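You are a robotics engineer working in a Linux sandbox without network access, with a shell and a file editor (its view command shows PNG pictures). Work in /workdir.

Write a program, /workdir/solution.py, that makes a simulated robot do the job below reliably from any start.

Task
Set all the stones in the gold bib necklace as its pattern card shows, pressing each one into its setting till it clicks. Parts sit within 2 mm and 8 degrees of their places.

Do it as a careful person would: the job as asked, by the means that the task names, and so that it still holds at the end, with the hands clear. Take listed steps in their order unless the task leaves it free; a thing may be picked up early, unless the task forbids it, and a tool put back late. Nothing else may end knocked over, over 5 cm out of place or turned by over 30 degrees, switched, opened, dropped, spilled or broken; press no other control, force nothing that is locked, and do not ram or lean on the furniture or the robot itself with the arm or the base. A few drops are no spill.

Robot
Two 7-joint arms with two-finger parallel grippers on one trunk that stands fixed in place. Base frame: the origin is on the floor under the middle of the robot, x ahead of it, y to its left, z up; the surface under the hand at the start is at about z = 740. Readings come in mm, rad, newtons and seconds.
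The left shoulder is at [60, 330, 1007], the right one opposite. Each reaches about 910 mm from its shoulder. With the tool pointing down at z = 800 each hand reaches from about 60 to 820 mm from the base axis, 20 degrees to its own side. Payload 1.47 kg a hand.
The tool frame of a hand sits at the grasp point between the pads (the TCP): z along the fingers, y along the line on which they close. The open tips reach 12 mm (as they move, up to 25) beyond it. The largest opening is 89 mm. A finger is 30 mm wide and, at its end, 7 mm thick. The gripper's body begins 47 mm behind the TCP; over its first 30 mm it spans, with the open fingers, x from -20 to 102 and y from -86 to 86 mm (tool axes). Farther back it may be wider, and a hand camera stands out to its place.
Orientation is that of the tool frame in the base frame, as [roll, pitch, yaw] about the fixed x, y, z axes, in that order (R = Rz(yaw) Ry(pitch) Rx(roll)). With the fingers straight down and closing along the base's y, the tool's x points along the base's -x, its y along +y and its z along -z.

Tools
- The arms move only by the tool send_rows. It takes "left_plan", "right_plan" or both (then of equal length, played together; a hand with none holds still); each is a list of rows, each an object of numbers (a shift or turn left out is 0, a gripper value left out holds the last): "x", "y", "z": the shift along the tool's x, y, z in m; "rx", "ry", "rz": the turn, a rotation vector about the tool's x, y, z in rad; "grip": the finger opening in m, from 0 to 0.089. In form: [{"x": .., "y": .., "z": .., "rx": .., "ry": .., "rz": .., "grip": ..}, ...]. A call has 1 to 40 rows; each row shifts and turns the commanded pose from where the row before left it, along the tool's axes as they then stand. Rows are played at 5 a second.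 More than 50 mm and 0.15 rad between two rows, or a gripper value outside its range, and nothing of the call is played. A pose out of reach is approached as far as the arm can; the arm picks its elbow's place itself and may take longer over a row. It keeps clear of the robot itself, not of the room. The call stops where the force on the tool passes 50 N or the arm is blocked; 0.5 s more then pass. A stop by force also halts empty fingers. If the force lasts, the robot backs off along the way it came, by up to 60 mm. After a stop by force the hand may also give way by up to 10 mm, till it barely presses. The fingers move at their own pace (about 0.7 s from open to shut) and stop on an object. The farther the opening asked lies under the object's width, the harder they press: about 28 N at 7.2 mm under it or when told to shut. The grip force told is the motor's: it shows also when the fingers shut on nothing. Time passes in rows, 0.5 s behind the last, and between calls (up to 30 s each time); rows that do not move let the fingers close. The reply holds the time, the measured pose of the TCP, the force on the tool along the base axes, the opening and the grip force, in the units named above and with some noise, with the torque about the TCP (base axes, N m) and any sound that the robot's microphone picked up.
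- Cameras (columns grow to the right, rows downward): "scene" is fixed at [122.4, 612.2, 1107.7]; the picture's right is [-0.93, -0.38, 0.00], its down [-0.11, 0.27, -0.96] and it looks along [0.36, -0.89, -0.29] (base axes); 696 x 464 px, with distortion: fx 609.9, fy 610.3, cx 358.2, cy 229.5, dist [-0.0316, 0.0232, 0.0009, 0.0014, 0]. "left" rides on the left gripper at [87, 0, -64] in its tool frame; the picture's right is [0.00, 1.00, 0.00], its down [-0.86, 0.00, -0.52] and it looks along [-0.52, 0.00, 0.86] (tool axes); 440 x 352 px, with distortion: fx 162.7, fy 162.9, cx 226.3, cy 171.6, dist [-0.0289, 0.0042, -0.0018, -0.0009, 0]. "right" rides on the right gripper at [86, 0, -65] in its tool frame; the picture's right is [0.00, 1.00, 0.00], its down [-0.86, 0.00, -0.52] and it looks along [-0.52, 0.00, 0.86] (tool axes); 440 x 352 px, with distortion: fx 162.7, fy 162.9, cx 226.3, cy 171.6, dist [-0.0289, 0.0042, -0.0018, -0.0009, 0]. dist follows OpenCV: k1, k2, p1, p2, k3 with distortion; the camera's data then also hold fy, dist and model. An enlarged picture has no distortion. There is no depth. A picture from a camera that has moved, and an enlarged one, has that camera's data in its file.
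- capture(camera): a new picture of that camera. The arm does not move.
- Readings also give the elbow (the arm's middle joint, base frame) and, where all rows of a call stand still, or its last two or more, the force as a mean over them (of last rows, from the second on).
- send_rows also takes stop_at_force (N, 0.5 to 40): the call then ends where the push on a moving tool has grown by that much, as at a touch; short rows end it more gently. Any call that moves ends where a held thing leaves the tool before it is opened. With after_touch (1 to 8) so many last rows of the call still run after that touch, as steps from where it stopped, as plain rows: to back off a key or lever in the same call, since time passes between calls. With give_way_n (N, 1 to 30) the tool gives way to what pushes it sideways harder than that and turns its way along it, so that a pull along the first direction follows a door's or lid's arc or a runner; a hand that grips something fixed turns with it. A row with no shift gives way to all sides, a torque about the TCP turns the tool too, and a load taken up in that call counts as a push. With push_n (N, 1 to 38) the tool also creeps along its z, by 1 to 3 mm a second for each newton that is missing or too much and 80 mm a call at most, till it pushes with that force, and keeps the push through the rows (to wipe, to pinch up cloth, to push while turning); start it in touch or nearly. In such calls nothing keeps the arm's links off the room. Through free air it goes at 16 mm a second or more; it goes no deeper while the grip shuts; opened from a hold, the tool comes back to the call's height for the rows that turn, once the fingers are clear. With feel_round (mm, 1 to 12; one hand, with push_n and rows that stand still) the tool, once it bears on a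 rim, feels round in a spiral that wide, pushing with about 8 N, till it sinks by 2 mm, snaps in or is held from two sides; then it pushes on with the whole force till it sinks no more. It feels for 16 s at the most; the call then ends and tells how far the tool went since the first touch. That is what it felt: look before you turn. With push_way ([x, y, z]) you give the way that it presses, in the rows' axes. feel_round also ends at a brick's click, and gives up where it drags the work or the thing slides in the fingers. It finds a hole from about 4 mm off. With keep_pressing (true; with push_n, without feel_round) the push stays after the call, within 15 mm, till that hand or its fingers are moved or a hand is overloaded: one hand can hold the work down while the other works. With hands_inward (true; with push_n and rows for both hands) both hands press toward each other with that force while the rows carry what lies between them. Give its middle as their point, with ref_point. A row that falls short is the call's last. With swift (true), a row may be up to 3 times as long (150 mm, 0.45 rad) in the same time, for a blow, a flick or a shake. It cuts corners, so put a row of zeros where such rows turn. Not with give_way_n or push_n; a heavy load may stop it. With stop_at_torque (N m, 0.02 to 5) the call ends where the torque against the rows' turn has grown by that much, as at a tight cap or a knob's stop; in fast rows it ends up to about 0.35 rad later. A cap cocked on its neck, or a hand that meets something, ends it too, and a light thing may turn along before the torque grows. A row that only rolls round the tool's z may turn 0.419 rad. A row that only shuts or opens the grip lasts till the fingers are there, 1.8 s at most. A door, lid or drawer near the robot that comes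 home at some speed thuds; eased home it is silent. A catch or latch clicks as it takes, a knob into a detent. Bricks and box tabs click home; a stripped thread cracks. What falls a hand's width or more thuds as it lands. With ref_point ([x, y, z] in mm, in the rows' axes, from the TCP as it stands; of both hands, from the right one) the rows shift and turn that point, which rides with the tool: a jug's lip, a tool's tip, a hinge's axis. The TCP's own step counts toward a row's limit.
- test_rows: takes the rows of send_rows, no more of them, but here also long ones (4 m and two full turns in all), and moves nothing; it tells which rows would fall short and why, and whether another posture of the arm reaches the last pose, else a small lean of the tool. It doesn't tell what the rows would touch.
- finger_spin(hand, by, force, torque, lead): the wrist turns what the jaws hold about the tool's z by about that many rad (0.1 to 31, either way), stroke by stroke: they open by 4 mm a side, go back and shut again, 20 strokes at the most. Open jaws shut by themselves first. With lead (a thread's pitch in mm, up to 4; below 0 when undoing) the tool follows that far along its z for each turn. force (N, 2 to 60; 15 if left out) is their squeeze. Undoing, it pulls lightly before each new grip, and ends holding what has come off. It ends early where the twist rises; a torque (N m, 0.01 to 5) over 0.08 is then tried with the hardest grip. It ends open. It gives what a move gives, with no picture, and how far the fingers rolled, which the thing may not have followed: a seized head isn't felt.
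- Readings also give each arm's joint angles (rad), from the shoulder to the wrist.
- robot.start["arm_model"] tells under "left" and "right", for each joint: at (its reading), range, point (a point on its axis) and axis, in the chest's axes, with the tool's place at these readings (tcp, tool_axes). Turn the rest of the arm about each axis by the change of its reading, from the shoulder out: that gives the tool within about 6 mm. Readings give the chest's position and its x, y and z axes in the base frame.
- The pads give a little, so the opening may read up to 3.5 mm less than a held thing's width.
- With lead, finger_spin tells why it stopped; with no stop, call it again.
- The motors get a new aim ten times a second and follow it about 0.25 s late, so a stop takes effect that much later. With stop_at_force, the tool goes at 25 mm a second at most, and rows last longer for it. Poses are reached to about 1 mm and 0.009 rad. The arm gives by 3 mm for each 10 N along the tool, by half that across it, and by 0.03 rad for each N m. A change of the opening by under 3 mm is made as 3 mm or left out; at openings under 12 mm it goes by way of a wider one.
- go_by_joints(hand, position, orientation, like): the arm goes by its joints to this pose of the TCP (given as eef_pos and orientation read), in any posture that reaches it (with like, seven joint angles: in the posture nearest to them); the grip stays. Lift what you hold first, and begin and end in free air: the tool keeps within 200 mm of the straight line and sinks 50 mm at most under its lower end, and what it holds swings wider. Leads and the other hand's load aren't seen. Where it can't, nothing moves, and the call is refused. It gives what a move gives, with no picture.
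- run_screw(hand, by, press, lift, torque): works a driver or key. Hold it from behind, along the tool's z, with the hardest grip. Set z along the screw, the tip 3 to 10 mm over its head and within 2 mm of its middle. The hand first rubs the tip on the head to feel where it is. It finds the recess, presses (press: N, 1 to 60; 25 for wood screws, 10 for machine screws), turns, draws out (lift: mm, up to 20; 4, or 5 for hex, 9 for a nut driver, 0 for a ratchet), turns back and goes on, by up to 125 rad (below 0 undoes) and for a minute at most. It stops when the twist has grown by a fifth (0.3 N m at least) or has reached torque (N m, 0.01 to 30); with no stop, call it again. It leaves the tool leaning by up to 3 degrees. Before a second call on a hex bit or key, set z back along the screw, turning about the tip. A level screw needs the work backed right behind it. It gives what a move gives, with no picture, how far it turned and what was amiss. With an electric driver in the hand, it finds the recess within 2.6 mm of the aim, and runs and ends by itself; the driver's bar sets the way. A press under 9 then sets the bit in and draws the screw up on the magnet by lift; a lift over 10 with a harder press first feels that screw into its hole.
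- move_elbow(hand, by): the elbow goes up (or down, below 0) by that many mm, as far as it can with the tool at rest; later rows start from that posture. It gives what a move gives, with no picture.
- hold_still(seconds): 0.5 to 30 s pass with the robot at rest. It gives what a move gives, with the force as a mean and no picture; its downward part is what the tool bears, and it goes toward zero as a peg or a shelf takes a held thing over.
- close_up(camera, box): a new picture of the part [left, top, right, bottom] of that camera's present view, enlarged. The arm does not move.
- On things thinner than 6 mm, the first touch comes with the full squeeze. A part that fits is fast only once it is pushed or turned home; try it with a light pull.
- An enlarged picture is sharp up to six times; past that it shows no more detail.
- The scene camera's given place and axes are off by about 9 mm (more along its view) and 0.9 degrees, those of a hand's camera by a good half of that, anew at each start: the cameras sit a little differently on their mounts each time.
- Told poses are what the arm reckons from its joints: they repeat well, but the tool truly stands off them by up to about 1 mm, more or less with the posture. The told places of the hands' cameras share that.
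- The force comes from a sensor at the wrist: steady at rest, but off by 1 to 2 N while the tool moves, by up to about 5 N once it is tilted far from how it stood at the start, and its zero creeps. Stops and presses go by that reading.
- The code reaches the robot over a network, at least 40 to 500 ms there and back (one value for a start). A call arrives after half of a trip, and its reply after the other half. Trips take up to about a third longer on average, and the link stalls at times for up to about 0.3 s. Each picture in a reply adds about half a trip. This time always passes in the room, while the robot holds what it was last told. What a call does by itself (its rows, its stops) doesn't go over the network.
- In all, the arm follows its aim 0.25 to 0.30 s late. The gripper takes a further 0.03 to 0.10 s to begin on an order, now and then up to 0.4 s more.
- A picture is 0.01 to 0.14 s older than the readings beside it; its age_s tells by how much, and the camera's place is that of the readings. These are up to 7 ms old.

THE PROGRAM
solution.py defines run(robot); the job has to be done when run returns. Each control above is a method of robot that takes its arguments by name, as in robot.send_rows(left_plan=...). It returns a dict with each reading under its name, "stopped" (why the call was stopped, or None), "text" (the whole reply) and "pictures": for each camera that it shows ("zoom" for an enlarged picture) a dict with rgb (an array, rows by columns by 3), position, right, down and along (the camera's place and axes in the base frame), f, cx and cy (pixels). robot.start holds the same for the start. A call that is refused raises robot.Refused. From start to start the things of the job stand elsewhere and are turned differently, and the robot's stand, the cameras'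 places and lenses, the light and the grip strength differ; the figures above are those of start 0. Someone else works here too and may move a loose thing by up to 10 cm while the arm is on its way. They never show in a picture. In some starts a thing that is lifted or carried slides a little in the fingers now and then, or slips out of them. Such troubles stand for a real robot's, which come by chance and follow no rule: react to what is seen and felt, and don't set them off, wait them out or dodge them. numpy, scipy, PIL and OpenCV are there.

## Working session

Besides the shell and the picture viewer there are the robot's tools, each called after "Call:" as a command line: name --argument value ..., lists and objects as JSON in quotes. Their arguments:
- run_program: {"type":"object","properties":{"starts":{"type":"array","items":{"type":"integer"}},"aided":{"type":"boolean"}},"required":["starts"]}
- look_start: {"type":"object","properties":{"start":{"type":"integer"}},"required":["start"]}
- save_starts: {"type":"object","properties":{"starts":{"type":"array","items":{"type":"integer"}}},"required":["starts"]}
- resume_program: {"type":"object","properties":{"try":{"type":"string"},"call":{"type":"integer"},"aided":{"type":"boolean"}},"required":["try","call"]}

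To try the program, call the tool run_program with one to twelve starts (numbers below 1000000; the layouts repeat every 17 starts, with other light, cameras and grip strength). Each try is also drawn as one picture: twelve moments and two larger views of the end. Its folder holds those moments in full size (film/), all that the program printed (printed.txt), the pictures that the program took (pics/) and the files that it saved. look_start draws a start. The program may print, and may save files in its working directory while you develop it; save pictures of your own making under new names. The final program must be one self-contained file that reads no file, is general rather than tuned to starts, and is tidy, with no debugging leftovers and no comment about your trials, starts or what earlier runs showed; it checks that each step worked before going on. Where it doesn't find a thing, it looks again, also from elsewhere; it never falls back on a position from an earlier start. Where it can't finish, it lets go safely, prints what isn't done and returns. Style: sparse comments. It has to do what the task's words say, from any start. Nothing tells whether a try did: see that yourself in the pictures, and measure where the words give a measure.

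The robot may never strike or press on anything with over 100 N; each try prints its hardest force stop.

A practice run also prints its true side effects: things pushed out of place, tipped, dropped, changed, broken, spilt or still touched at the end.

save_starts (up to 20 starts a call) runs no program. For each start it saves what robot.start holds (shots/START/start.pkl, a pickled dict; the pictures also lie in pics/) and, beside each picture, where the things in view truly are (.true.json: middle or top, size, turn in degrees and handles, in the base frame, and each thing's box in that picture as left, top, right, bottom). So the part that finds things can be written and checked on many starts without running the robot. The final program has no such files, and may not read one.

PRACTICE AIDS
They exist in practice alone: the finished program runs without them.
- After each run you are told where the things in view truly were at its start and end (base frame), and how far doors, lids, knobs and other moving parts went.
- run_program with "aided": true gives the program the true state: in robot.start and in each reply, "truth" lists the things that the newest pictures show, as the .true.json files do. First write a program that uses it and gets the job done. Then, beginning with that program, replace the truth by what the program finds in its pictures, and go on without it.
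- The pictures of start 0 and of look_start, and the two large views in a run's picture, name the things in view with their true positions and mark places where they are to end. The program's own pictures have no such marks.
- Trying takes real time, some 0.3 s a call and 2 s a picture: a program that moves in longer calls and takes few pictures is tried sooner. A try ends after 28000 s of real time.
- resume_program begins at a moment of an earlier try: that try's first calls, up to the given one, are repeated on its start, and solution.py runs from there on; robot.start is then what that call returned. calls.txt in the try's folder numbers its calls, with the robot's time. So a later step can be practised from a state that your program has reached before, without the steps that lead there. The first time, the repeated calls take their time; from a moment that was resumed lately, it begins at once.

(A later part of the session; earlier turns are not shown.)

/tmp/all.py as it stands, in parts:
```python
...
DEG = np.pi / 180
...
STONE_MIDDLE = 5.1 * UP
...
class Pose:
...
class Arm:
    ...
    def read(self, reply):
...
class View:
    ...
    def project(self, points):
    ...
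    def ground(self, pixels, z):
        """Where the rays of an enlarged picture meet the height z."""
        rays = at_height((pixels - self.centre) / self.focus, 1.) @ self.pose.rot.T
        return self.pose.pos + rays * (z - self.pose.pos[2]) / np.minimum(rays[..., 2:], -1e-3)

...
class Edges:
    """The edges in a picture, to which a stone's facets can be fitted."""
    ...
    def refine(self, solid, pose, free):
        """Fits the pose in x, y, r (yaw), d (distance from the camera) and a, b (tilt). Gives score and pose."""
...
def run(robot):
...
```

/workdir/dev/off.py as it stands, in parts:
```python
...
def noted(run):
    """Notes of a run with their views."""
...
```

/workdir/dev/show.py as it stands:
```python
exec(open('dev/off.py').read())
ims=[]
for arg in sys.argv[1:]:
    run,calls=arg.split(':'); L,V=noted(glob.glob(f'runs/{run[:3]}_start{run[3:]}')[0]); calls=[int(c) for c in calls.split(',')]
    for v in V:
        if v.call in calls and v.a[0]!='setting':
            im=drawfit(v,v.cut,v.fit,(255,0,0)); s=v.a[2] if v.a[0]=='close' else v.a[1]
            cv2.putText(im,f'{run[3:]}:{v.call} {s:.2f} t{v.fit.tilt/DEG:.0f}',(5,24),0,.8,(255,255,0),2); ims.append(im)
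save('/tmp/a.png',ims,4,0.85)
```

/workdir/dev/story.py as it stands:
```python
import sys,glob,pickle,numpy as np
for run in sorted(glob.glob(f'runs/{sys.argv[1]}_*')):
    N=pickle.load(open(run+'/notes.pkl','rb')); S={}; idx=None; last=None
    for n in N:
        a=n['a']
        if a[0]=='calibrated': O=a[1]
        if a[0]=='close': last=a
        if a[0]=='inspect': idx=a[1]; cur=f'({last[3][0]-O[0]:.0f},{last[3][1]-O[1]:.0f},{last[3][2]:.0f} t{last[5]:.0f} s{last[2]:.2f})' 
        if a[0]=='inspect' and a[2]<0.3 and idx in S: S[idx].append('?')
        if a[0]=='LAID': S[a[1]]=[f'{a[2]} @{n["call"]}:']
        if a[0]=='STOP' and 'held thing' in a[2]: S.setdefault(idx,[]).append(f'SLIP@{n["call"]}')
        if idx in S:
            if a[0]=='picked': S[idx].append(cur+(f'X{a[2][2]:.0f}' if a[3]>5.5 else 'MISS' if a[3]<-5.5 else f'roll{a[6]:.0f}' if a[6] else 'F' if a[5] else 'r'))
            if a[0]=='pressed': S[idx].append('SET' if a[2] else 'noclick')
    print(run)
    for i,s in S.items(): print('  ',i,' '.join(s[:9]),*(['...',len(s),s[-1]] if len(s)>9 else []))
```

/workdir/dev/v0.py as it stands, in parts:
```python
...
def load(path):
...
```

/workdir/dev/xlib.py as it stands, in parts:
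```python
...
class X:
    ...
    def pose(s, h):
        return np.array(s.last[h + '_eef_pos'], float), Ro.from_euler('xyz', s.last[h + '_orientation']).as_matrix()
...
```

View /tmp/a.png

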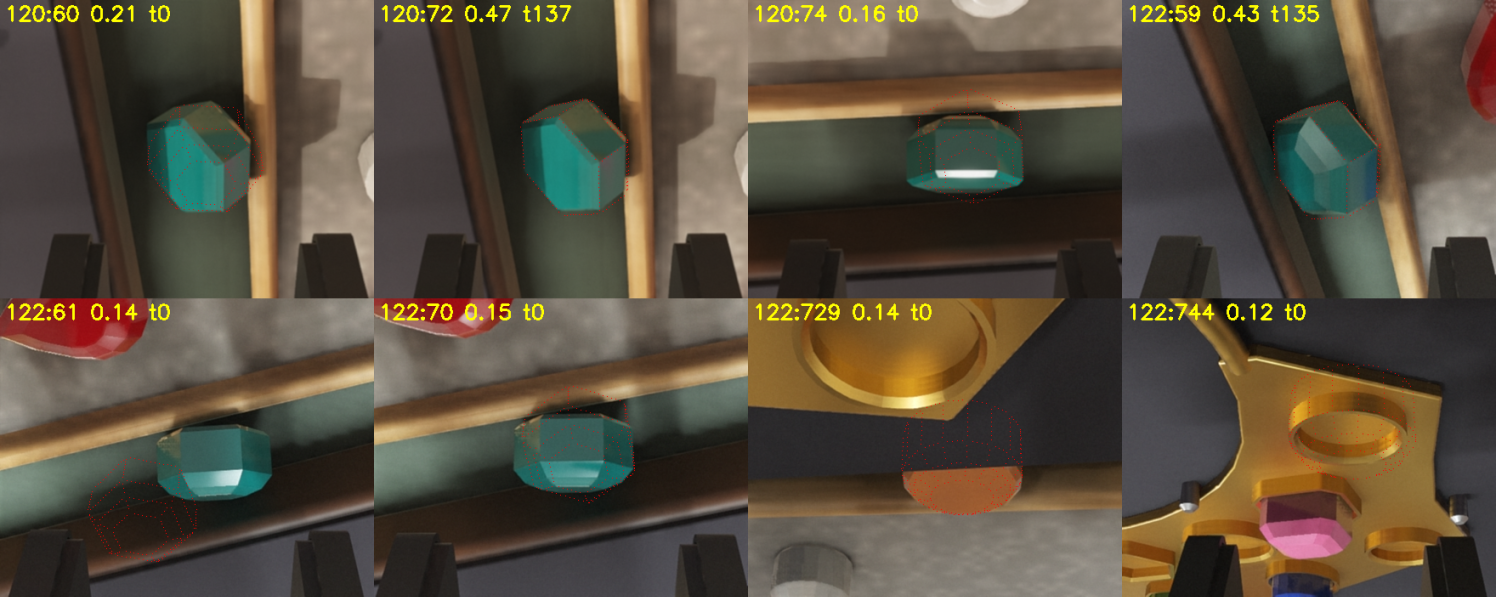

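```bash
cd /workdir; ls shots | head -30; ls shots/0 shots/0/pics; python3 - <<'E'
import json,glob
t=json.load(open(glob.glob('shots/0/pics/*scene*.true.json')[0]))
for x in (t if isinstance(t,list) else t.get('things',t)): print(x)
E
grep -l "held thing" runs/01*/notes.txt; cat dev/fake.py; cat dev/off.py; cat dev/t10.py
```

```text
0
1
10
11
12
13
14
15
16
2
3
4
5
6
7
8
9
shots/0:
pics
start.pkl

shots/0/pics:
000_left.json
000_left.png
000_left.true.json
000_right.json
000_right.png
000_right.true.json
000_scene.json
000_scene.png
000_scene.true.json
{'name': 'teardrop stone', 'centre': [418.0, -363.0, 750.0], 'size': [20.0, 28.0, 12.0], 'yaw': -98.0, 'tilt': 0, 'foot_top_z': [744.0, 756.0], 'box': [419, 246, 434, 256]}
{'name': 'square stone', 'centre': [405.0, -5.0, 750.0], 'size': [20.0, 20.0, 12.0], 'yaw': -88.0, 'tilt': 0, 'foot_top_z': [744.0, 756.0], 'box': [339, 331, 358, 347]}
{'name': 'hexagon stone', 'centre': [361.0, -405.0, 750.0], 'size': [22.0, 19.0, 12.0], 'yaw': -98.0, 'tilt': 0, 'foot_top_z': [744.0, 756.0], 'box': [457, 244, 470, 253]}
{'name': 'oval stone', 'centre': [303.0, 41.0, 750.0], 'size': [16.0, 22.0, 12.0], 'yaw': -88.0, 'tilt': 0, 'foot_top_z': [744.0, 756.0], 'box': [404, 367, 423, 382]}
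{'name': 'oval stone', 'centre': [460.0, -420.0, 750.0], 'size': [16.0, 22.0, 12.0], 'yaw': -98.0, 'tilt': 0, 'foot_top_z': [744.0, 756.0], 'box': [409, 235, 420, 243]}
{'name': 'round stone', 'centre': [355.0, -7.0, 750.0], 'size': [19.0, 19.0, 12.0], 'yaw': -88.0, 'tilt': 0, 'foot_top_z': [744.0, 756.0], 'box': [378, 340, 394, 354]}
{'name': 'round stone', 'centre': [517.0, -378.0, 750.0], 'size': [19.0, 19.0, 12.0], 'yaw': -98.0, 'tilt': 0, 'foot_top_z': [744.0, 756.0], 'box': [372, 236, 383, 245]}
{'name': 'round stone', 'centre': [368.0, -356.0, 750.0], 'size': [16.0, 16.0, 12.0], 'yaw': -98.0, 'tilt': 0, 'foot_top_z': [744.0, 756.0], 'box': [447, 252, 456, 261]}
{'name': 'round stone', 'centre': [453.0, 47.0, 750.0], 'size': [16.0, 16.0, 12.0], 'yaw': -88.0, 'tilt': 0, 'foot_top_z': [744.0, 756.0]}
{'name': 'square stone', 'centre': [403.0, 45.0, 750.0], 'size': [16.0, 16.0, 12.0], 'yaw': -88.0, 'tilt': 0, 'foot_top_z': [744.0, 756.0], 'box': [325, 350, 341, 362]}
{'name': 'square stone', 'centre': [411.0, -413.0, 750.0], 'size': [16.0, 16.0, 12.0], 'yaw': -98.0, 'tilt': 0, 'foot_top_z': [744.0, 756.0], 'box': [433, 239, 444, 248]}
{'name': 'round stone', 'centre': [467.0, -370.0, 750.0], 'size': [16.0, 16.0, 12.0], 'yaw': -98.0, 'tilt': 0, 'foot_top_z': [744.0, 756.0], 'box': [397, 241, 406, 250]}
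{'name': 'round stone', 'centre': [305.0, -9.0, 750.0], 'size': [16.0, 16.0, 12.0], 'yaw': -88.0, 'tilt': 0, 'foot_top_z': [744.0, 756.0], 'box': [419, 347, 432, 361]}
{'name': 'yarn peg', 'centre': [450.0, 135.0, 801.0], 'size': [19.0, 19.0, 107.0], 'yaw': -90.0, 'tilt': 0, 'foot_top_z': [748.0, 855.0], 'box': [244, 294, 264, 379]}
{'name': 'yarn peg', 'centre': [498.0, 135.0, 801.0], 'size': [19.0, 19.0, 107.0], 'yaw': -90.0, 'tilt': 0, 'foot_top_z': [748.0, 855.0], 'box': [207, 287, 227, 369]}
{'name': 'yarn peg', 'centre': [402.0, 135.0, 801.0], 'size': [19.0, 19.0, 107.0], 'yaw': -90.0, 'tilt': 0, 'foot_top_z': [748.0, 855.0], 'box': [284, 303, 304, 389]}
runs/011_start45/notes.txt
runs/012_start103/notes.txt
runs/013_start127/notes.txt
runs/013_start130/notes.txt
"""Kinematic dry run: elbow and reach for every layout."""
exec(open('dev/off.py').read())
LAY=pickle.load(open('dev/layouts.pkl','rb'))
import os; DBG=os.environ.get('D')
class Dry:
    class Refused(Exception): pass
    def __init__(s,S):
        s.start=S; s.K=Linkage(S); s.q=np.array(S['right_joint angles']); s.T=s.K.place(s.q)[0]; s.w=88; s.E=[]; s.n=0; s.t=0; s.sw=0; s.miss=0; s.J=9
    def reply(s):
        T,_,e=s.K.place(s.q); s.n+=1; s.t+=.8
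        return {'right_eef_pos':T.pos,'right_orientation':Rotation.from_matrix(T.rot).as_euler('xyz'),'right_contact_force':[0,0,0],'right_gripper_width':s.w,'right_gripper_force':20,'right_joint angles':s.q,'stopped':None}
    def send_rows(s,right_plan=(),**k):
        for r in right_plan:
            sh=np.array([r.get(a,0)*1000 for a in 'xyz']); tw=np.array([r[a] for a in('rx','ry','rz')])
            assert np.linalg.norm(sh)<50 and np.linalg.norm(tw)<(.15 if sh.any() or tw[:2].any() else .419),r
            s.T=s.T@Pose(sh,rotation(tw)); s.q=s.K.reach(s.K.reach(s.q,s.T),s.T); T,_,e=s.K.place(s.q); s.E.append(e); s.t+=.2
            s.miss=max(s.miss,np.linalg.norm(T.pos-s.T.pos)); s.J=min(s.J,np.minimum(s.q-s.K.limits[0],s.K.limits[1]-s.q).min())
        return s.reply()
    def go_by_joints(s,like,**k): s.q=np.array(like); s.sw+=1; return s.reply()
for s in map(int,sys.argv[1:] or range(17)):
    O,st,_=LAY[s]; rng=np.random.default_rng(s); t0=time.time()
    r=Dry(pickle.load(open(f'shots/{s}/start.pkl','rb'))); job=Job(r); arm=job.arm; job.bib=bib=standing(*O,763,0)
    pos=(440,-200,1050); arm.go(np.r_[pos,0.85*arm.aim[3],0],np.r_[pos,0,0],np.r_[pos,0,30*DEG])
    for heading,height in ((0,155),(0,85),(-90,85),(-90,155),(90,155),(90,85)):
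        heading*=DEG; pos=bib(BIB_MIDDLE+height*UP)-45*level(heading); arm.go(np.r_[pos,arm.aim[3],0],np.r_[pos,heading,0])
    job.travel(job.over_bib(15,0,357,45*DEG)); job.travel(job.over_bib(-130,0,257,31*DEG)); e0=np.array(r.E)[:,1].min(); r.E=[]
    left=[Stone(cutof(t),standing(*t['centre'][:2],744,rng.uniform(-4,4)*DEG),0,0) for t in st]
    for i,(c,*_) in enumerate(LAYOUT): k=[a.cut for a in left].index(c); job.loose[i]=left.pop(k)
    for i in ((1,6,9) if os.environ.get('T') else ()): a=job.loose[i]; P=sum(a.cut.tumbled(a.foot),[]); a.pose=P[rng.integers(len(P))]
    job.room=Room(bib,job.loose.values()); arm.linkage.elbow_limit=min(-335,job.room.right+150); H=[]
    for i in range(13):
        while True:
            g=job.plan(i); job.travel(g.above()); arm.move(g.aim); hold=tool_at(g.aim).inverse()@job.loose[i].pose
            if DBG: print('  ',i,g.aim[:3].round(),(g.aim[3:]/DEG).round(),round(g.roll/DEG),round(job.room.spare(g.aim,g.width+8)),r.q.round(2),r.E[-1].round(),np.array(r.E)[:,1].min().round(),r.sw,round(r.miss),round(r.J,2))
            if g.final: break
            job.set_down=lambda:1; job.relay(i,g,hold); a=job.loose[i]; now=tool_at(arm.aim)@hold
            if now.tilt>1: P=sum(a.cut.tumbled(a.foot),[]); a.pose=max(P,key=lambda p:np.trace(p.rot.T@now.rot))
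        aim=job.seating_aim(i,hold); job.carry(aim-np.r_[15*level(aim[3]),0,0]); arm.move(aim); job.travel(job.over_bib(-130,0,120))
        job.todo.remove(i); del job.loose[i]
    E=np.array(r.E)
    print(s,O,'wall-limit',O[1]-315+128,'elbow',e0.round(),E[:,1].min().round(),E[:,1].max().round(),'z',E[:,2].min().round(),'swings',r.sw,'miss',round(r.miss,1),'J',round(r.J,2),'cpu',round(time.time()-t0))
"""Offline helpers: load the sources and logged pictures."""
import sys,glob,pickle,numpy as np,cv2,time
np.set_printoptions(suppress=True,precision=3,linewidth=170)
exec(compile(''.join(open(f).read() for f in sorted(glob.glob('/workdir/dev/src/*.py'))),'/tmp/all.py','exec'))
open('/tmp/all.py','w').write(''.join(open(f).read() for f in sorted(glob.glob('/workdir/dev/src/*.py'))))
def loadlog(path):
    L=pickle.load(open(path,'rb'))
    for n,kw,o in L:
        for p in o.get('pictures',{}).values():
            if 'png' in p: p['rgb']=cv2.imdecode(p.pop('png'),1)
    return L
class Fake:
    def __init__(s,L): s.start=L[0][2]
    def capture(s,**k): return s.o
    close_up=capture
def views(path):
    L=loadlog(path); r=Fake(L); arm=Arm(r); eye=Eye(r,arm); out=[]
    for i,(n,kw,o) in enumerate(L[1:],1):
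        if 'right_eef_pos' in o: arm.read(o)
        elif kw.get('camera')=='right':
            r.o=o; v=eye.look(arm.pos[None] if 'box' in kw else None); v.tag=n.split(':')[1]; v.zoom='box' in kw; v.truth=o.get('truth'); v.call=i; v.width=arm.width; out.append(v)
    return eye,out
def save(name,ims,cols=4,scale=1):
    h=max(i.shape[0] for i in ims); w=max(i.shape[1] for i in ims)
    M=np.zeros((h*((len(ims)+cols-1)//cols),w*cols,3),np.uint8)
    for k,i in enumerate(ims):
        if i.ndim==2: i=np.dstack([i]*3)
        M[k//cols*h:k//cols*h+i.shape[0],k%cols*w:k%cols*w+i.shape[1]]=i
    if scale!=1: M=cv2.resize(M,None,fx=scale,fy=scale,interpolation=cv2.INTER_AREA)
    cv2.imwrite(name,M[...,::-1])
def dots(im,px,c=(0,255,0),r=0):
    for p in px: cv2.circle(im,tuple((p*16).round().astype(int).clip(-99999,99999).tolist()),r*16,c,-1,shift=4)
    return im
EXP=sorted(glob.glob('/workdir/runs/00[89]_*/log.pkl'))
CUTS=[SMALL_ROUND,BIG_ROUND,OVAL,HEXAGON,SMALL_SQUARE,BIG_SQUARE,TEARDROP]
def cutof(t):
    n=t['name'].split()[0]; big=t['size'][0]>17
    return {'round':BIG_ROUND if big else SMALL_ROUND,'square':BIG_SQUARE if big else SMALL_SQUARE,'oval':OVAL,'hexagon':HEXAGON,'teardrop':TEARDROP}[n]
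def prep(f):
    eye,V=views(f)
    A=np.concatenate([np.c_[v.tool.rot,np.eye(3)] for v in V]); O=np.array([v.told.pos-v.tool(CAMERA_AT) for v in V])
    b=np.linalg.lstsq(A,O.ravel(),rcond=None)[0][3:]
    x=pickle.load(open(f[:-7]+'cal.pkl','rb')); T={}
    for v in V:
        v.told.pos-=b; v.remount(x[:6])
        for t in v.truth or []:
            if t['name'].endswith(' stone'): T[tuple(t['centre'])]=t
    return V,list(T.values()),standing(*x[6:8],763,x[8])
def drawfit(v,cut,pose,c=(0,255,0),im=None):
    im=v.rgb.copy() if im is None else im
    return dots(im,v.project(pose(Edges(v).wire(cut,pose)[0])),c)
def noted(run):
    """Notes of a run with their views."""
    L=loadlog(run+'/log.pkl'); N=pickle.load(open(run+'/notes.pkl','rb')); out=[]
    for n in N:
        if n['cam'] is None: continue
        o=L[n['call']][2]; p=list(o['pictures'].values())[0]; v=View(p,Pose(*n['cam'][:2]),np.zeros(6)); v.tool=Pose(*n['cam'][2:])
        w=[x[2]['right_gripper_width'] for x in L[:n['call']] if 'right_gripper_width' in x[2]][-1]
        v.free=1-v.mask(*(v.tool(part) for part in finger_shapes(w))); v.width=w
        v.cut=[c for c in CUTS if c.name==n['cut']][0]; v.fit=Pose(*n['pose']); v.a=n['a']; v.call=n['call']; out.append(v)
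    return L,out
def placings(run):
    """In-hand views with the bib pose then believed, the seat, the tracking view and what followed."""
    L,V=noted(run); N=pickle.load(open(run+'/notes.pkl','rb')); V={v.call:v for v in V}; out=[]; idx=None; done=[]
    for k,n in enumerate(N):
        a=n['a']
        if a[0]=='calibrated': bib=standing(*a[1],a[2]); mount=a[3]; offset=a[5]
        if a[0]=='inspect': idx=a[1]
        if a[0]=='pressed' and a[2]: done.append(a[1])
        if a[0]=='track':
            before=bib; agree=a[3]; tc=n['call']
            if a[3]>100:
                yaw=bib.yaw+a[2]; bib=Pose(bib(BIB_MIDDLE)+a[1]-spin(yaw)@BIB_MIDDLE,spin(yaw))
        if a[0]=='in hand':
            v=V[n['call']]; v.bib=bib; v.before=before; v.agree=agree; v.index=idx; v.done=list(done); v.mount=mount; v.run=run[-11:]
            p=L[tc][2]['pictures']['zoom']; told=told_pose(p); told.pos-=offset
            v.track=View(p,told,mount); v.track.free=1-v.track.mask(*(v.tool(part) for part in finger_shapes(v.width)))
            nx=[m for m in N[k:] if m['a'][0]=='lowered']; v.lowered=nx[0]['a'] if nx else None
            nx=[m for m in N[k:] if m['a'][0]=='inspect']; v.after=V[nx[0]['call']] if nx else None
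            if agree>60 and v.a[1]>0.3: out.append(v)
    return out
def unplain(o):
    if isinstance(o,tuple) and o and isinstance(o[0],str):
        if o[0]=='P': return Pose(*o[1:])
        if o[0]=='C': return [c for c in CUTS if c.name==o[1]][0]
        if o[0]=='V':
            v=View.__new__(View); v.__dict__.update({k:unplain(x) for k,x in o[1].items()}); return v
    return o
def plain(o):
    if isinstance(o,Pose): return ('P',o.pos,o.rot)
    if isinstance(o,Cut): return ('C',o.name)
    if isinstance(o,View): return ('V',{k:plain(x) for k,x in o.__dict__.items()})
    return o
def loadviews(f): return [unplain(o) for o in pickle.load(open(f,'rb'))]
exec(open('dev/off.py').read())
import multiprocessing as mp
V=loadviews('dev/tumble.pkl')
def one(k):
    v=V[k]; foot=v.start; reach=12 if v.focus[0]/np.linalg.norm(v.pose.pos-foot)>4 else 6; t=time.process_time()
    s,p=Edges(v).find_stone(v.cut,foot,reach); l=v.label; ti,b=p.tilt/DEG,bearing(p.rot[:,2])/DEG
    ok= s<0.28 if l=='none' else (ti<1 if l[0]==0 else ti>165 if l[0]==180 else abs(ti-l[0])<25 and abs((b-l[1]+180)%360-180)<25)
    if not ok or (l!='none' and s<0.33): print(ok,v.run,v.call,v.cut.name,l,round(s,2),round(ti),round(b))
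    return ok,time.process_time()-t
with mp.Pool(2) as P: R=np.array(P.map(one,range(len(V))))
print(R[:,0].sum(),len(R),R[:,1].mean(),R[:,1].max())
```

```bash
cd /workdir; python3 - <<'E'
import json,glob,pickle,numpy as np
LAY=pickle.load(open('dev/layouts.pkl','rb'))
names=set()
for s in range(17):
    O=LAY[s][0]
    T={}
    for f in glob.glob(f'shots/{s}/pics/*.true.json'):
        t=json.load(open(f))
        for x in (t if isinstance(t,list) else t.get('things',t)):
            if 'stone' not in x['name']: T[(x['name'],tuple(x['centre']))]=x
    print(s,O,[(k[0],round(x['centre'][0]-O[0]),round(x['centre'][1]-O[1]),x['centre'][2],x['size'],x['yaw']) for k,x in T.items() if 'peg' not in k[0]])
E
for r in 011_start45 012_start103 013_start127 013_start130; do echo $r; grep -B3 -A3 "held thing" runs/$r/notes.txt | cut -c1-220; done
```

```text
0 [ 520 -175] []
1 [ 720 -175] [('winding handle', -166, 310, 778.0, [24.0, 24.0, 60.0], -90.0)]
2 [ 720 -175] [('winding handle', -166, 310, 778.0, [24.0, 24.0, 60.0], -90.0)]
3 [ 620 -275] [('winding handle', -166, 310, 778.0, [24.0, 24.0, 60.0], -90.0)]
4 [ 720 -175] [('winding handle', -166, 310, 778.0, [24.0, 24.0, 60.0], -90.0)]
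5 [ 720 -175] [('winding handle', -166, 310, 778.0, [24.0, 24.0, 60.0], -90.0)]
6 [ 720 -275] [('winding handle', -166, 310, 778.0, [24.0, 24.0, 60.0], -90.0)]
7 [ 720 -275] [('winding handle', -166, 310, 778.0, [24.0, 24.0, 60.0], -90.0)]
8 [ 620 -175] [('winding handle', -166, 310, 778.0, [24.0, 24.0, 60.0], -90.0)]
9 [ 670 -225] [('winding handle', -166, 310, 778.0, [24.0, 24.0, 60.0], -90.0)]
10 [ 670 -175] [('winding handle', -166, 310, 778.0, [24.0, 24.0, 60.0], -90.0)]
11 [ 670 -175] [('winding handle', -166, 310, 778.0, [24.0, 24.0, 60.0], -90.0)]
12 [ 720 -175] [('bib necklace', -54, 0, 763.0, [186.0, 247.0, 7.0], -90.0), ('winding handle', -166, 310, 778.0, [24.0, 24.0, 60.0], -90.0)]
13 [ 670 -225] [('winding handle', -166, 310, 778.0, [24.0, 24.0, 60.0], -90.0), ('bib necklace', -54, 0, 763.0, [186.0, 247.0, 7.0], -90.0)]
14 [ 670 -275] [('winding handle', -166, 310, 778.0, [24.0, 24.0, 60.0], -90.0)]
15 [ 520 -175] []
16 [ 770 -225] [('winding handle', -166, 310, 778.0, [24.0, 24.0, 60.0], -90.0)]
011_start45
[229 456s] survey 9 {6: ([568.0, 47.0, 744.0], np.float64(0.45)), 5: ([635.0, -412.0, 744.0], np.float64(0.46)), 8: ([739.0, -370.0, 744.0], np.float64(0.42)), 12: ([689.0, -366.0, 744.0], np.float64(0.38)), 10: ([618.0,
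[231 490s] inspect 4 0.137 [ 3.21 21.93  0.  ] -134.028 0.482
[232 493s] swivel [ 0.01 -0.01 -0.02  0.    0.03  0.   -0.02] [-0.36 -0.02 -0.3 ] [261.2, -207.0, 1189.1]
[233 495s] STOP send_rows stopped in row 7 (right hand): the held thing left the tool; the commanded pose is now the measured one
[242 495s] survey 9 {9: ([618.0, 47.0, 744.0], np.float64(0.39)), 6: ([568.0, 45.0, 744.0], np.float64(0.39)), 8: ([521.0, -8.0, 744.0], np.float64(0.3)), 5: ([727.0, 208.0, 744.0], np.float64(0.32)), 7: ([554.0, 137.0, 
[244 540s] swivel [ 0.03 -0.01 -0.06  0.01  0.06 -0.02 -0.02] [-0.23 -0.43 -1.  ] [287.1, -197.9, 1147.0]
[246 542s] inspect 4 0.000 [0. 0. 0.] 82.664 0.895
012_start103
[36 70s] inspect 0 0.620 0.135
[39 76s] floor -1.923
[41 78s] picked [ 88.68 -20.  ] [ 0.43 -0.37 -0.62] 0.147 [ 9.33 -0.4  27.78] False False
[42 81s] STOP send_rows stopped in row 13 (right hand): the held thing left the tool; the commanded pose is now the measured one
[42 81s] set down [ 688.6 -174.9  812.7] False
[51 88s] close hexagon 0.627 [ 676.71 -188.18  759.92] [ 0.84 -1.5  -0.08] 91.028
[51 88s] survey 5 {0: ([677.0, -188.0, 760.0], 0.63)}
013_start127
[41 88s] inspect 0 0.619 0.113
[44 94s] floor -1.323
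[46 97s] picked [ 78.54 -20.  ] [-0.19  0.61 -0.32] 0.147 [ 8.68  0.35 28.34] False 0.000
[47 101s] STOP send_rows stopped in row 17 (right hand): the held thing left the tool; the commanded pose is now the measured one
[49 108s] LAID 0 hexagon -122 -104 True [ 491.4 -249.   804.3]
[56 115s] survey 4 {0: ([481.0, -270.0, 760.0], 0.43)}
[58 121s] close hexagon 0.770 [ 482.23 -271.15  759.93] [ 1.62 -1.15 -0.07] 179.301
013_start130
[162 304s] floor -1.497
[164 306s] picked [ 84.4 -25. ] [-0.25  0.57 -0.6 ] 0.600 [ 9.08  0.32 28.54] False 0.000
[165 308s] swivel [-0.   -0.    0.01  0.   -0.    0.    0.  ] [-0.4   0.1  -0.49] [306.9, -328.1, 1172.0]
[166 312s] STOP send_rows stopped in row 20 (right hand): the held thing left the tool; the commanded pose is now the measured one
[168 319s] LAID 3 oval -32 -53 True [ 648.  -231.9  800.1]
[171 323s] swivel [-0.   -0.   -0.   -0.    0.02 -0.   -0.02] [-0.2  -0.68  1.  ] [248.2, -247.1, 1222.0]
[180 328s] survey 8 {}
```

```bash
cd /workdir; ls runs/013_start130 runs/013_start130/film; ls runs/013_start130/*.png; ls pics | tail
```

```text
runs/013_start130:
calls.txt
film
film.png
log.pkl
notes.pkl
notes.txt
pics
printed.txt
solution.py

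runs/013_start130/film:
00_0s.png
01_43s.png
02_112s.png
03_159s.png
04_247s.png
05_345s.png
06_529s.png
07_729s.png
08_898s.png
09_1049s.png
10_1296s.png
11_1479s.png
runs/013_start130/film.png
```

View /workdir/runs/013_start130/film.png

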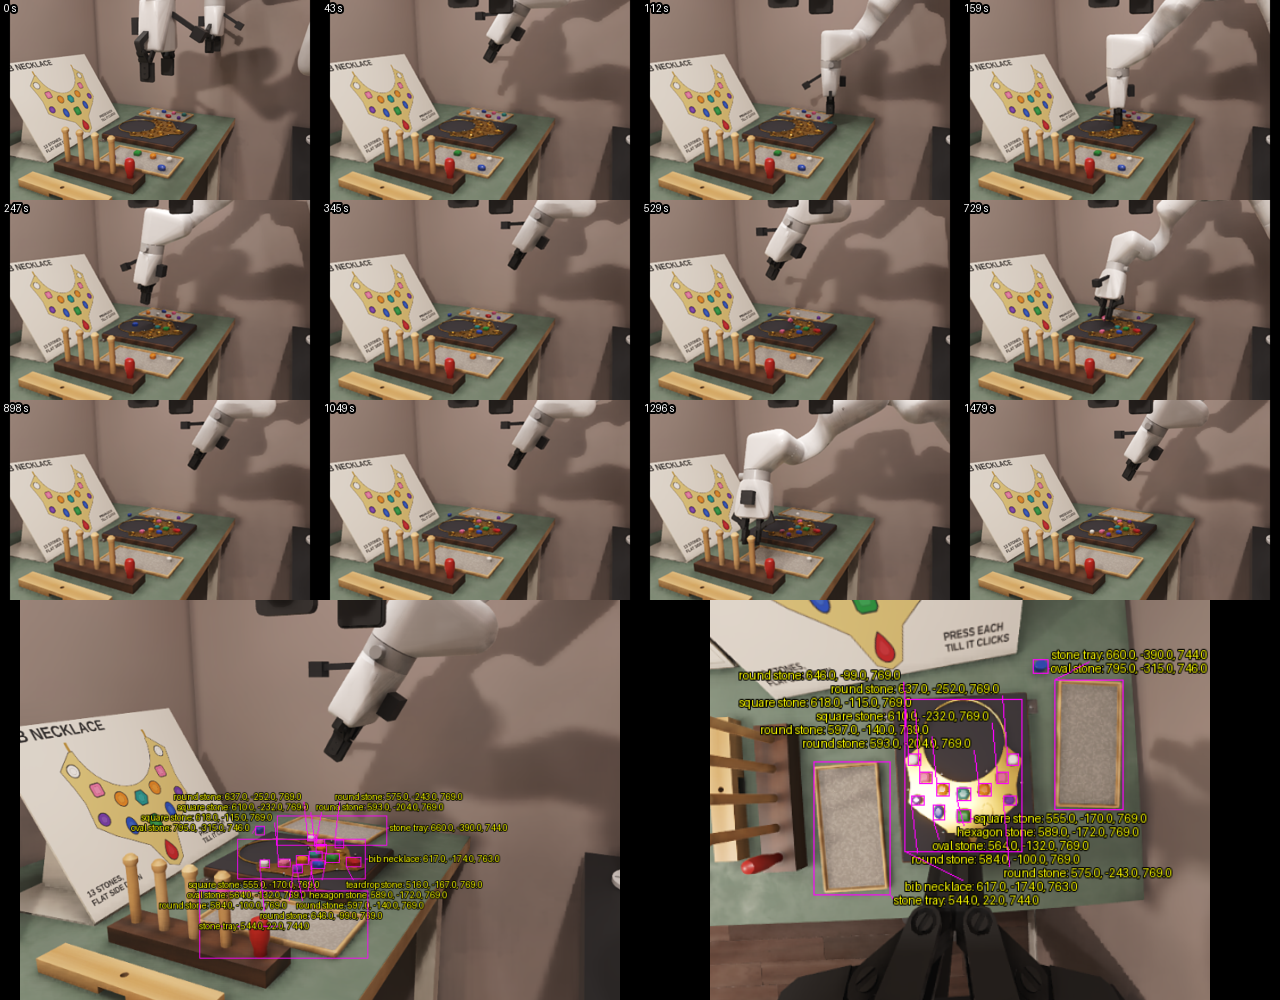

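```bash
cd /workdir; cat > dev/t11.py <<'E'
exec(open('dev/off.py').read())
import multiprocessing as mp
def one(run):
    L,V=noted(run); N=pickle.load(open(run+'/notes.pkl','rb')); O=[n['a'][1] for n in N if n['a'][0]=='calibrated'][-1]; out=[]; last=None
    for v in V:
        if v.a[0]!='close' or v.a[2]<0.3 or abs(v.a[3][2]-744)>1.5: continue
        foot=v.cut.foot(v.fit); dist=np.linalg.norm(v.pose.pos-foot)
        key=(v.cut.name,tuple((foot/8).round()),round(dist/20))
        if key==last: continue
        last=key
        e=Edges(v); s,p=e.refine(v.cut,v.fit,'xyrd' if v.fit.tilt<3*DEG else 'xyrdab')
        mid=v.fit(STONE_MIDDLE); px=v.project(mid); low=Pose(v.fit.pos+v.ground(px,mid[2]-4)-mid,v.fit.rot)
        s2,p2=e.refine(v.cut,low,'xyr' if v.fit.tilt<3*DEG else 'xyrab')
        out.append((run[-3:],v.call,v.cut.name,(foot-O)[:2].round(),round(dist),round(v.fit.tilt/DEG),round(v.a[2],2),round(s2,2),round(s,2),round(v.cut.foot(p)[2],1)))
    return out
with mp.Pool(2) as P:
    R=sum(P.map(one,sorted(glob.glob('runs/013_*'))+sorted(glob.glob('runs/012_*'))[:4]),[])
pickle.dump(R,open('/tmp/R.pkl','wb'))
tray=[r for r in R if abs(r[3][1])>=152 and r[4]<170]
z=np.array([r[-1] for r in tray]); d=np.array([r[6]-r[7] for r in tray]); print(len(z),np.percentile(z,[0,2,10,50,90,98,100]),np.percentile(d,[0,2,10,50,90,100]))
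for r in R:
    if (abs(r[3][1])<152 or r[-1]<742.5) and r[4]<170: print(r)
E
OMP_NUM_THREADS=1 python3 dev/t11.py | head -70
```

```text
160 [743.9   744.    744.3   745.    745.6   745.882 746.2  ] [0.1   0.13  0.16  0.21  0.251 0.29 ]
('119', 44, 'hexagon', array([-141., -127.]), 158, 0, np.float64(0.47), np.float64(0.3), np.float64(0.47), np.float64(743.9))
('119', 57, 'hexagon', array([-141., -127.]), 156, 0, np.float64(0.45), np.float64(0.3), np.float64(0.45), np.float64(743.8))
('119', 70, 'hexagon', array([-142., -127.]), 159, 0, np.float64(0.51), np.float64(0.27), np.float64(0.51), np.float64(744.0))
('119', 83, 'hexagon', array([-141., -127.]), 158, 0, np.float64(0.47), np.float64(0.31), np.float64(0.47), np.float64(743.8))
('119', 96, 'hexagon', array([-141., -127.]), 156, 0, np.float64(0.43), np.float64(0.3), np.float64(0.43), np.float64(743.7))
('119', 109, 'hexagon', array([-142., -126.]), 158, 0, np.float64(0.49), np.float64(0.28), np.float64(0.49), np.float64(744.1))
('119', 122, 'hexagon', array([-141., -127.]), 157, 0, np.float64(0.48), np.float64(0.29), np.float64(0.48), np.float64(744.0))
('119', 135, 'hexagon', array([-140., -127.]), 156, 0, np.float64(0.44), np.float64(0.31), np.float64(0.44), np.float64(743.7))
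('119', 148, 'hexagon', array([-142., -127.]), 159, 0, np.float64(0.5), np.float64(0.26), np.float64(0.5), np.float64(744.3))
('119', 530, 'big round', array([ -37., -141.]), 157, 0, np.float64(0.43), np.float64(0.48), np.float64(0.52), np.float64(741.6))
('119', 698, 'hexagon', array([-142., -126.]), 159, 0, np.float64(0.5), np.float64(0.27), np.float64(0.5), np.float64(744.3))
('119', 711, 'hexagon', array([-141., -127.]), 157, 0, np.float64(0.47), np.float64(0.29), np.float64(0.47), np.float64(743.9))
('119', 724, 'hexagon', array([-141., -127.]), 157, 0, np.float64(0.44), np.float64(0.3), np.float64(0.44), np.float64(743.9))
('119', 737, 'hexagon', array([-142., -126.]), 159, 0, np.float64(0.48), np.float64(0.27), np.float64(0.48), np.float64(744.1))
('119', 750, 'hexagon', array([-141., -127.]), 158, 0, np.float64(0.47), np.float64(0.29), np.float64(0.47), np.float64(744.0))
('119', 763, 'hexagon', array([-140., -127.]), 156, 0, np.float64(0.46), np.float64(0.29), np.float64(0.46), np.float64(743.7))
('119', 776, 'hexagon', array([-142., -127.]), 158, 0, np.float64(0.49), np.float64(0.27), np.float64(0.49), np.float64(744.2))
('119', 789, 'hexagon', array([-141., -127.]), 157, 0, np.float64(0.49), np.float64(0.3), np.float64(0.49), np.float64(744.0))
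('119', 802, 'hexagon', array([-141., -127.]), 156, 0, np.float64(0.44), np.float64(0.3), np.float64(0.44), np.float64(743.7))
('119', 815, 'hexagon', array([-142., -126.]), 158, 0, np.float64(0.5), np.float64(0.26), np.float64(0.5), np.float64(744.2))
('120', 72, 'hexagon', array([ -99., -128.]), 156, 137, np.float64(0.47), np.float64(0.72), np.float64(0.72), np.float64(740.2))
('120', 98, 'hexagon', array([ -98., -128.]), 156, 137, np.float64(0.48), np.float64(0.71), np.float64(0.71), np.float64(740.3))
('120', 197, 'hexagon', array([-100., -124.]), 159, 165, np.float64(0.54), np.float64(0.5), np.float64(0.6), np.float64(741.3))
('120', 600, 'big round', array([ -40., -147.]), 158, 169, np.float64(0.47), np.float64(0.46), np.float64(0.52), np.float64(741.0))
('120', 604, 'big round', array([ -40., -148.]), 146, 158, np.float64(0.5), np.float64(0.42), np.float64(0.52), np.float64(744.1))
('120', 622, 'big round', array([ -43., -147.]), 158, 170, np.float64(0.5), np.float64(0.42), np.float64(0.52), np.float64(741.9))
('120', 624, 'big round', array([ -42., -151.]), 141, 167, np.float64(0.41), np.float64(0.32), np.float64(0.44), np.float64(746.1))
('120', 641, 'big round', array([ -41., -150.]), 166, 114, np.float64(0.43), np.float64(0.37), np.float64(0.43), np.float64(744.3))
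('122', 59, 'hexagon', array([-119., -122.]), 147, 135, np.float64(0.43), np.float64(0.51), np.float64(0.52), np.float64(740.1))
('122', 710, 'big round', array([ -23., -123.]), 127, 0, np.float64(0.32), np.float64(0.26), np.float64(0.32), np.float64(743.7))
('122', 712, 'big round', array([ -23., -123.]), 149, 0, np.float64(0.43), np.float64(0.26), np.float64(0.43), np.float64(744.2))
('122', 1037, 'big round', array([ -22., -123.]), 127, 0, np.float64(0.34), np.float64(0.27), np.float64(0.33), np.float64(743.7))
('122', 1039, 'big round', array([ -23., -123.]), 149, 0, np.float64(0.42), np.float64(0.26), np.float64(0.43), np.float64(744.3))
('125', 51, 'hexagon', array([-110., -125.]), 162, 90, np.float64(0.53), np.float64(0.65), np.float64(0.66), np.float64(740.4))
('125', 64, 'hexagon', array([-110., -125.]), 162, 90, np.float64(0.54), np.float64(0.65), np.float64(0.66), np.float64(740.5))
('125', 77, 'hexagon', array([-110., -125.]), 162, 90, np.float64(0.53), np.float64(0.68), np.float64(0.68), np.float64(740.2))
('125', 90, 'hexagon', array([-110., -125.]), 163, 90, np.float64(0.52), np.float64(0.65), np.float64(0.66), np.float64(740.5))
('125', 103, 'hexagon', array([-110., -125.]), 162, 90, np.float64(0.53), np.float64(0.65), np.float64(0.66), np.float64(740.5))
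('125', 116, 'hexagon', array([-110., -125.]), 163, 90, np.float64(0.55), np.float64(0.65), np.float64(0.66), np.float64(740.7))
('125', 129, 'hexagon', array([-109., -125.]), 162, 90, np.float64(0.52), np.float64(0.64), np.float64(0.66), np.float64(740.7))
('125', 139, 'hexagon', array([-110., -125.]), 162, 90, np.float64(0.52), np.float64(0.64), np.float64(0.66), np.float64(740.8))
('125', 152, 'hexagon', array([-110., -125.]), 162, 90, np.float64(0.53), np.float64(0.65), np.float64(0.66), np.float64(740.8))
('125', 404, 'small square', array([ 65., 124.]), 155, 158, np.float64(0.42), np.float64(0.39), np.float64(0.42), np.float64(740.7))
('125', 585, 'big round', array([ -23., -120.]), 163, 0, np.float64(0.41), np.float64(0.46), np.float64(0.48), np.float64(741.6))
('125', 598, 'big round', array([ -24., -121.]), 162, 0, np.float64(0.45), np.float64(0.5), np.float64(0.54), np.float64(741.7))
('125', 611, 'big round', array([ -24., -119.]), 162, 0, np.float64(0.33), np.float64(0.35), np.float64(0.36), np.float64(741.7))
('125', 624, 'big round', array([ -24., -122.]), 162, 0, np.float64(0.43), np.float64(0.51), np.float64(0.55), np.float64(741.3))
('125', 637, 'big round', array([ -23., -120.]), 162, 0, np.float64(0.41), np.float64(0.45), np.float64(0.47), np.float64(741.5))
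('125', 826, 'hexagon', array([-110., -125.]), 163, 90, np.float64(0.52), np.float64(0.66), np.float64(0.67), np.float64(740.4))
('125', 844, 'hexagon', array([-109., -125.]), 162, 90, np.float64(0.52), np.float64(0.65), np.float64(0.66), np.float64(740.6))
('125', 861, 'hexagon', array([-110., -125.]), 163, 90, np.float64(0.55), np.float64(0.66), np.float64(0.68), np.float64(740.7))
('125', 878, 'hexagon', array([-110., -125.]), 162, 90, np.float64(0.53), np.float64(0.65), np.float64(0.66), np.float64(740.5))
('125', 895, 'hexagon', array([-110., -125.]), 162, 91, np.float64(0.54), np.float64(0.65), np.float64(0.66), np.float64(740.6))
('125', 912, 'hexagon', array([-110., -125.]), 162, 90, np.float64(0.53), np.float64(0.65), np.float64(0.66), np.float64(740.2))
('125', 929, 'hexagon', array([-110., -125.]), 163, 90, np.float64(0.54), np.float64(0.65), np.float64(0.67), np.float64(740.8))
('125', 946, 'hexagon', array([-110., -125.]), 162, 90, np.float64(0.53), np.float64(0.65), np.float64(0.66), np.float64(740.7))
('125', 963, 'hexagon', array([-110., -125.]), 162, 90, np.float64(0.51), np.float64(0.64), np.float64(0.65), np.float64(740.5))
('125', 980, 'hexagon', array([-110., -125.]), 162, 90, np.float64(0.52), np.float64(0.66), np.float64(0.66), np.float64(740.3))
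('125', 987, 'big round', array([ -24., -122.]), 161, 0, np.float64(0.44), np.float64(0.51), np.float64(0.54), np.float64(741.4))
('125', 1001, 'big round', array([ -23., -120.]), 161, 0, np.float64(0.42), np.float64(0.45), np.float64(0.48), np.float64(741.6))
('125', 1020, 'big round', array([ -23., -120.]), 161, 0, np.float64(0.41), np.float64(0.46), np.float64(0.48), np.float64(741.4))
('127', 475, 'big round', array([ -45., -140.]), 160, 0, np.float64(0.4), np.float64(0.48), np.float64(0.51), np.float64(741.3))
('127', 495, 'big round', array([ -45., -142.]), 158, 0, np.float64(0.39), np.float64(0.49), np.float64(0.5), np.float64(740.9))
('127', 510, 'big round', array([ -45., -139.]), 160, 0, np.float64(0.41), np.float64(0.5), np.float64(0.52), np.float64(741.1))
('127', 534, 'big round', array([ -45., -140.]), 159, 0, np.float64(0.41), np.float64(0.47), np.float64(0.51), np.float64(741.4))
('127', 549, 'big round', array([ -46., -139.]), 157, 0, np.float64(0.41), np.float64(0.49), np.float64(0.51), np.float64(741.3))
('127', 565, 'big round', array([ -46., -136.]), 161, 0, np.float64(0.42), np.float64(0.49), np.float64(0.52), np.float64(741.5))
('127', 586, 'big round', array([ -43., -137.]), 159, 0, np.float64(0.41), np.float64(0.5), np.float64(0.52), np.float64(741.3))
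('127', 603, 'big round', array([ -45., -134.]), 161, 0, np.float64(0.4), np.float64(0.47), np.float64(0.5), np.float64(741.4))
```

```bash
cd /workdir; python3 dev/show.py 013119:44,530 013122:710,712 013125:51,404,585 013127:475 013120:197,600,604,641; python3 dev/story.py 013 | cut -c1-260
```

```text
runs/013_start119
   0 hexagon @34: (-141,-127,744 t0 s0.47)X14 (-141,-127,744 t0 s0.45)X14 (-142,-127,744 t0 s0.51)X14 (-141,-127,744 t0 s0.47)X14 (-141,-127,744 t0 s0.43)X14 (-142,-126,744 t0 s0.49)X14 (-141,-127,744 t0 s0.48)X14 (-140,-127,744 t0 s0.44)X14 ... 20 (-142,-126,
   2 oval @191: (-218,217,744 t0 s0.38)r (-30,-2,760 t0 s0.41)F SET
   3 oval @250: (-5,-68,759 t173 s0.45)X6 (-7,-71,759 t7 s0.31)r (-28,3,760 t0 s0.40)F SET
   6 small square @406: (-20,-37,760 t177 s0.57)roll78 (-31,-1,760 t90 s0.65)roll50 (-29,-6,760 t0 s0.52)F SET
   8 big round @519: (-37,-141,744 t0 s0.43)F (-30,-1,760 t0 s0.48)F SET
runs/013_start120
   0 hexagon @46: ? ? ? ? ? ? ? ? ... 20 ?
   2 oval @237: (-8,11,760 t0 s0.49)F SET
   3 oval @285: (-26,-77,764 t96 s0.58)r (-27,1,760 t90 s0.60)roll50 (-29,-7,760 t0 s0.45)F SET
   6 small square @434: (-18,-38,760 t177 s0.68)roll78 (-31,0,760 t90 s0.68)roll50 (-30,-6,760 t0 s0.55)F SET
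   8 big round @586: (-40,-148,743 t158 s0.50)X3 (-42,-151,743 t167 s0.41)X5 (-42,-150,743 t162 s0.44)r (-29,4,760 t0 s0.54)F SET
runs/013_start122
   0 hexagon @46: ? ? ? ? ? ? ? ? ... 20 ?
   2 oval @263: (-61,-212,744 t0 s0.43)r (-4,-27,760 t0 s0.47)F SET
   3 oval @328: (-40,-64,765 t130 s0.59)r (-28,5,760 t177 s0.60)roll78 ? (-29,26,760 t177 s0.57)roll78 ? (-21,24,760 t177 s0.57)roll78 (-43,-2,760 t90 s0.53)roll50 (-30,-8,760 t0 s0.44)F ... 10 SET
   6 small square @563: (-21,-38,760 t177 s0.66)roll78 (-28,9,760 t177 s0.68)roll78 (-26,-5,760 t90 s0.64)roll50 (-30,-6,760 t0 s0.49)F SET
   8 big round @695: (-23,-123,744 t0 s0.43)X14 ? ? ? ? ? ? ? ... 20 ?
runs/013_start125
   0 hexagon @41: (-110,-125,744 t90 s0.53)X13 (-110,-125,744 t90 s0.54)X14 (-110,-125,744 t90 s0.53)X14 (-110,-125,744 t90 s0.52)X14 (-110,-125,744 t90 s0.53)X14 (-110,-125,744 t90 s0.55)X13 ? (-110,-125,744 t90 s0.52)X14 ... 20 (-110,-125,744 t90 s0.52)X14
   2 oval @203: (2,5,760 t0 s0.44)F SET
   3 oval @249: (-21,-34,760 t93 s0.55)r (-29,-1,760 t90 s0.52)roll50 (-29,-7,760 t0 s0.43)F SET
   6 small square @394: ? (-17,-39,760 t177 s0.65)roll78 ? ? ? (-23,16,760 t177 s0.67)roll78 (-29,-2,760 t90 s0.61)roll50 (-30,-4,760 t0 s0.54)F ... 10 SET
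   8 big round @575: (-23,-120,744 t0 s0.41)X14 (-24,-121,744 t0 s0.45)X14 (-24,-119,744 t0 s0.33)X14 (-24,-122,744 t0 s0.43)X13 (-23,-120,744 t0 s0.41)X14 ? (-24,-122,744 t0 s0.44)X15 (-24,-119,744 t0 s0.35)X14 ... 11 ?
runs/013_start127
   0 hexagon @49: (-139,-96,760 t178 s0.61)roll78 (-27,-4,760 t90 s0.64)roll50 (-31,-3,760 t0 s0.61)F SET
   2 oval @147: (-17,15,760 t0 s0.46)F SET
   3 oval @193: (-27,-75,764 t82 s0.61)r (-28,3,760 t90 s0.57)roll50 (-30,-6,760 t0 s0.42)F SET
   6 small square @348: (-4,-48,760 t92 s0.63)r (-32,-0,760 t90 s0.64)roll50 (-32,-7,760 t0 s0.53)F SET
   8 big round @462: (-45,-140,744 t0 s0.40)MISS (-45,-142,744 t0 s0.39)MISS (-46,-139,744 t0 s0.38)MISS (-45,-140,744 t0 s0.41)MISS (-46,-139,744 t0 s0.41)MISS (-46,-136,744 t0 s0.42)MISS (-43,-137,744 t0 s0.41)MISS (-45,-134,744 t0 s0.40)r ... 11 SET
runs/013_start128
   0 hexagon @38: (-110,-141,744 t0 s0.45)MISS (-110,-139,744 t0 s0.52)MISS (-112,-142,744 t0 s0.45)MISS (-110,-141,744 t0 s0.46)MISS (-111,-140,744 t0 s0.51)MISS (-111,-143,744 t0 s0.45)MISS (-107,-141,744 t0 s0.46)F (-106,-139,744 t0 s0.50)MISS ... 20 (-102,
   2 oval @205: (-182,211,744 t0 s0.38)r (-30,-1,760 t0 s0.44)F SET
   3 oval @264: (-36,-61,765 t91 s0.62)r (-28,-2,760 t90 s0.52)roll50 (-30,-9,760 t0 s0.45)F SET
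   6 small square @413: (-26,-23,760 t90 s0.61)roll50 (-30,-8,760 t0 s0.54)F SET
   8 big round @525: (-35,-130,744 t0 s0.40)X14 (-36,-132,744 t0 s0.43)X14 (-37,-132,744 t0 s0.42)F (-28,1,760 t0 s0.50)F SET
runs/013_start130
   0 hexagon @38: (-144,-148,744 t0 s0.51)F (-32,-2,760 t0 s0.67)F SET
   2 oval @120: (11,-1,760 t0 s0.46)F SET
   3 oval @168:
   6 small square @285: ? (-24,-52,760 t91 s0.70)X4 (-24,-52,760 t91 s0.68)r (-28,0,760 t91 s0.60)roll50 (-30,-3,760 t0 s0.54)F SET
   8 big round @513: (38,-130,744 t0 s0.43)X13 (39,-129,744 t0 s0.43)X14 (39,-130,744 t0 s0.44)X9 (38,-130,744 t0 s0.43)X13 (39,-129,744 t0 s0.44)r (-27,1,760 t177 s0.66)roll78 (-27,-2,760 t91 s0.60)roll50 (-29,-5,760 t0 s0.50)F ... 10 SET
runs/013_start133
   0 hexagon @44: (-112,-121,744 t0 s0.49)X14 ? (-111,-121,744 t0 s0.33)X14 (-112,-121,744 t0 s0.51)X14 (-112,-121,744 t0 s0.49)X14 ? (-111,-121,744 t0 s0.34)X14 (-112,-121,744 t0 s0.52)X14 ... 20 (-112,-121,744 t0 s0.49)X14
   2 oval @245: (-135,-229,744 t0 s0.46)r (-4,-28,760 t0 s0.50)F SET
   3 oval @304: (-49,-18,760 t0 s0.47)X3 (-48,-19,760 t0 s0.47)F SET
   6 small square @432: (-25,-36,760 t177 s0.67)roll78 (-29,10,760 t177 s0.68)roll78 (-29,10,760 t177 s0.69)roll78 (-29,-1,760 t90 s0.68)roll50 (-30,-7,760 t0 s0.53)F SET
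   8 big round @575: (-40,-140,744 t0 s0.44)F (-31,-1,760 t0 s0.51)F SET
```

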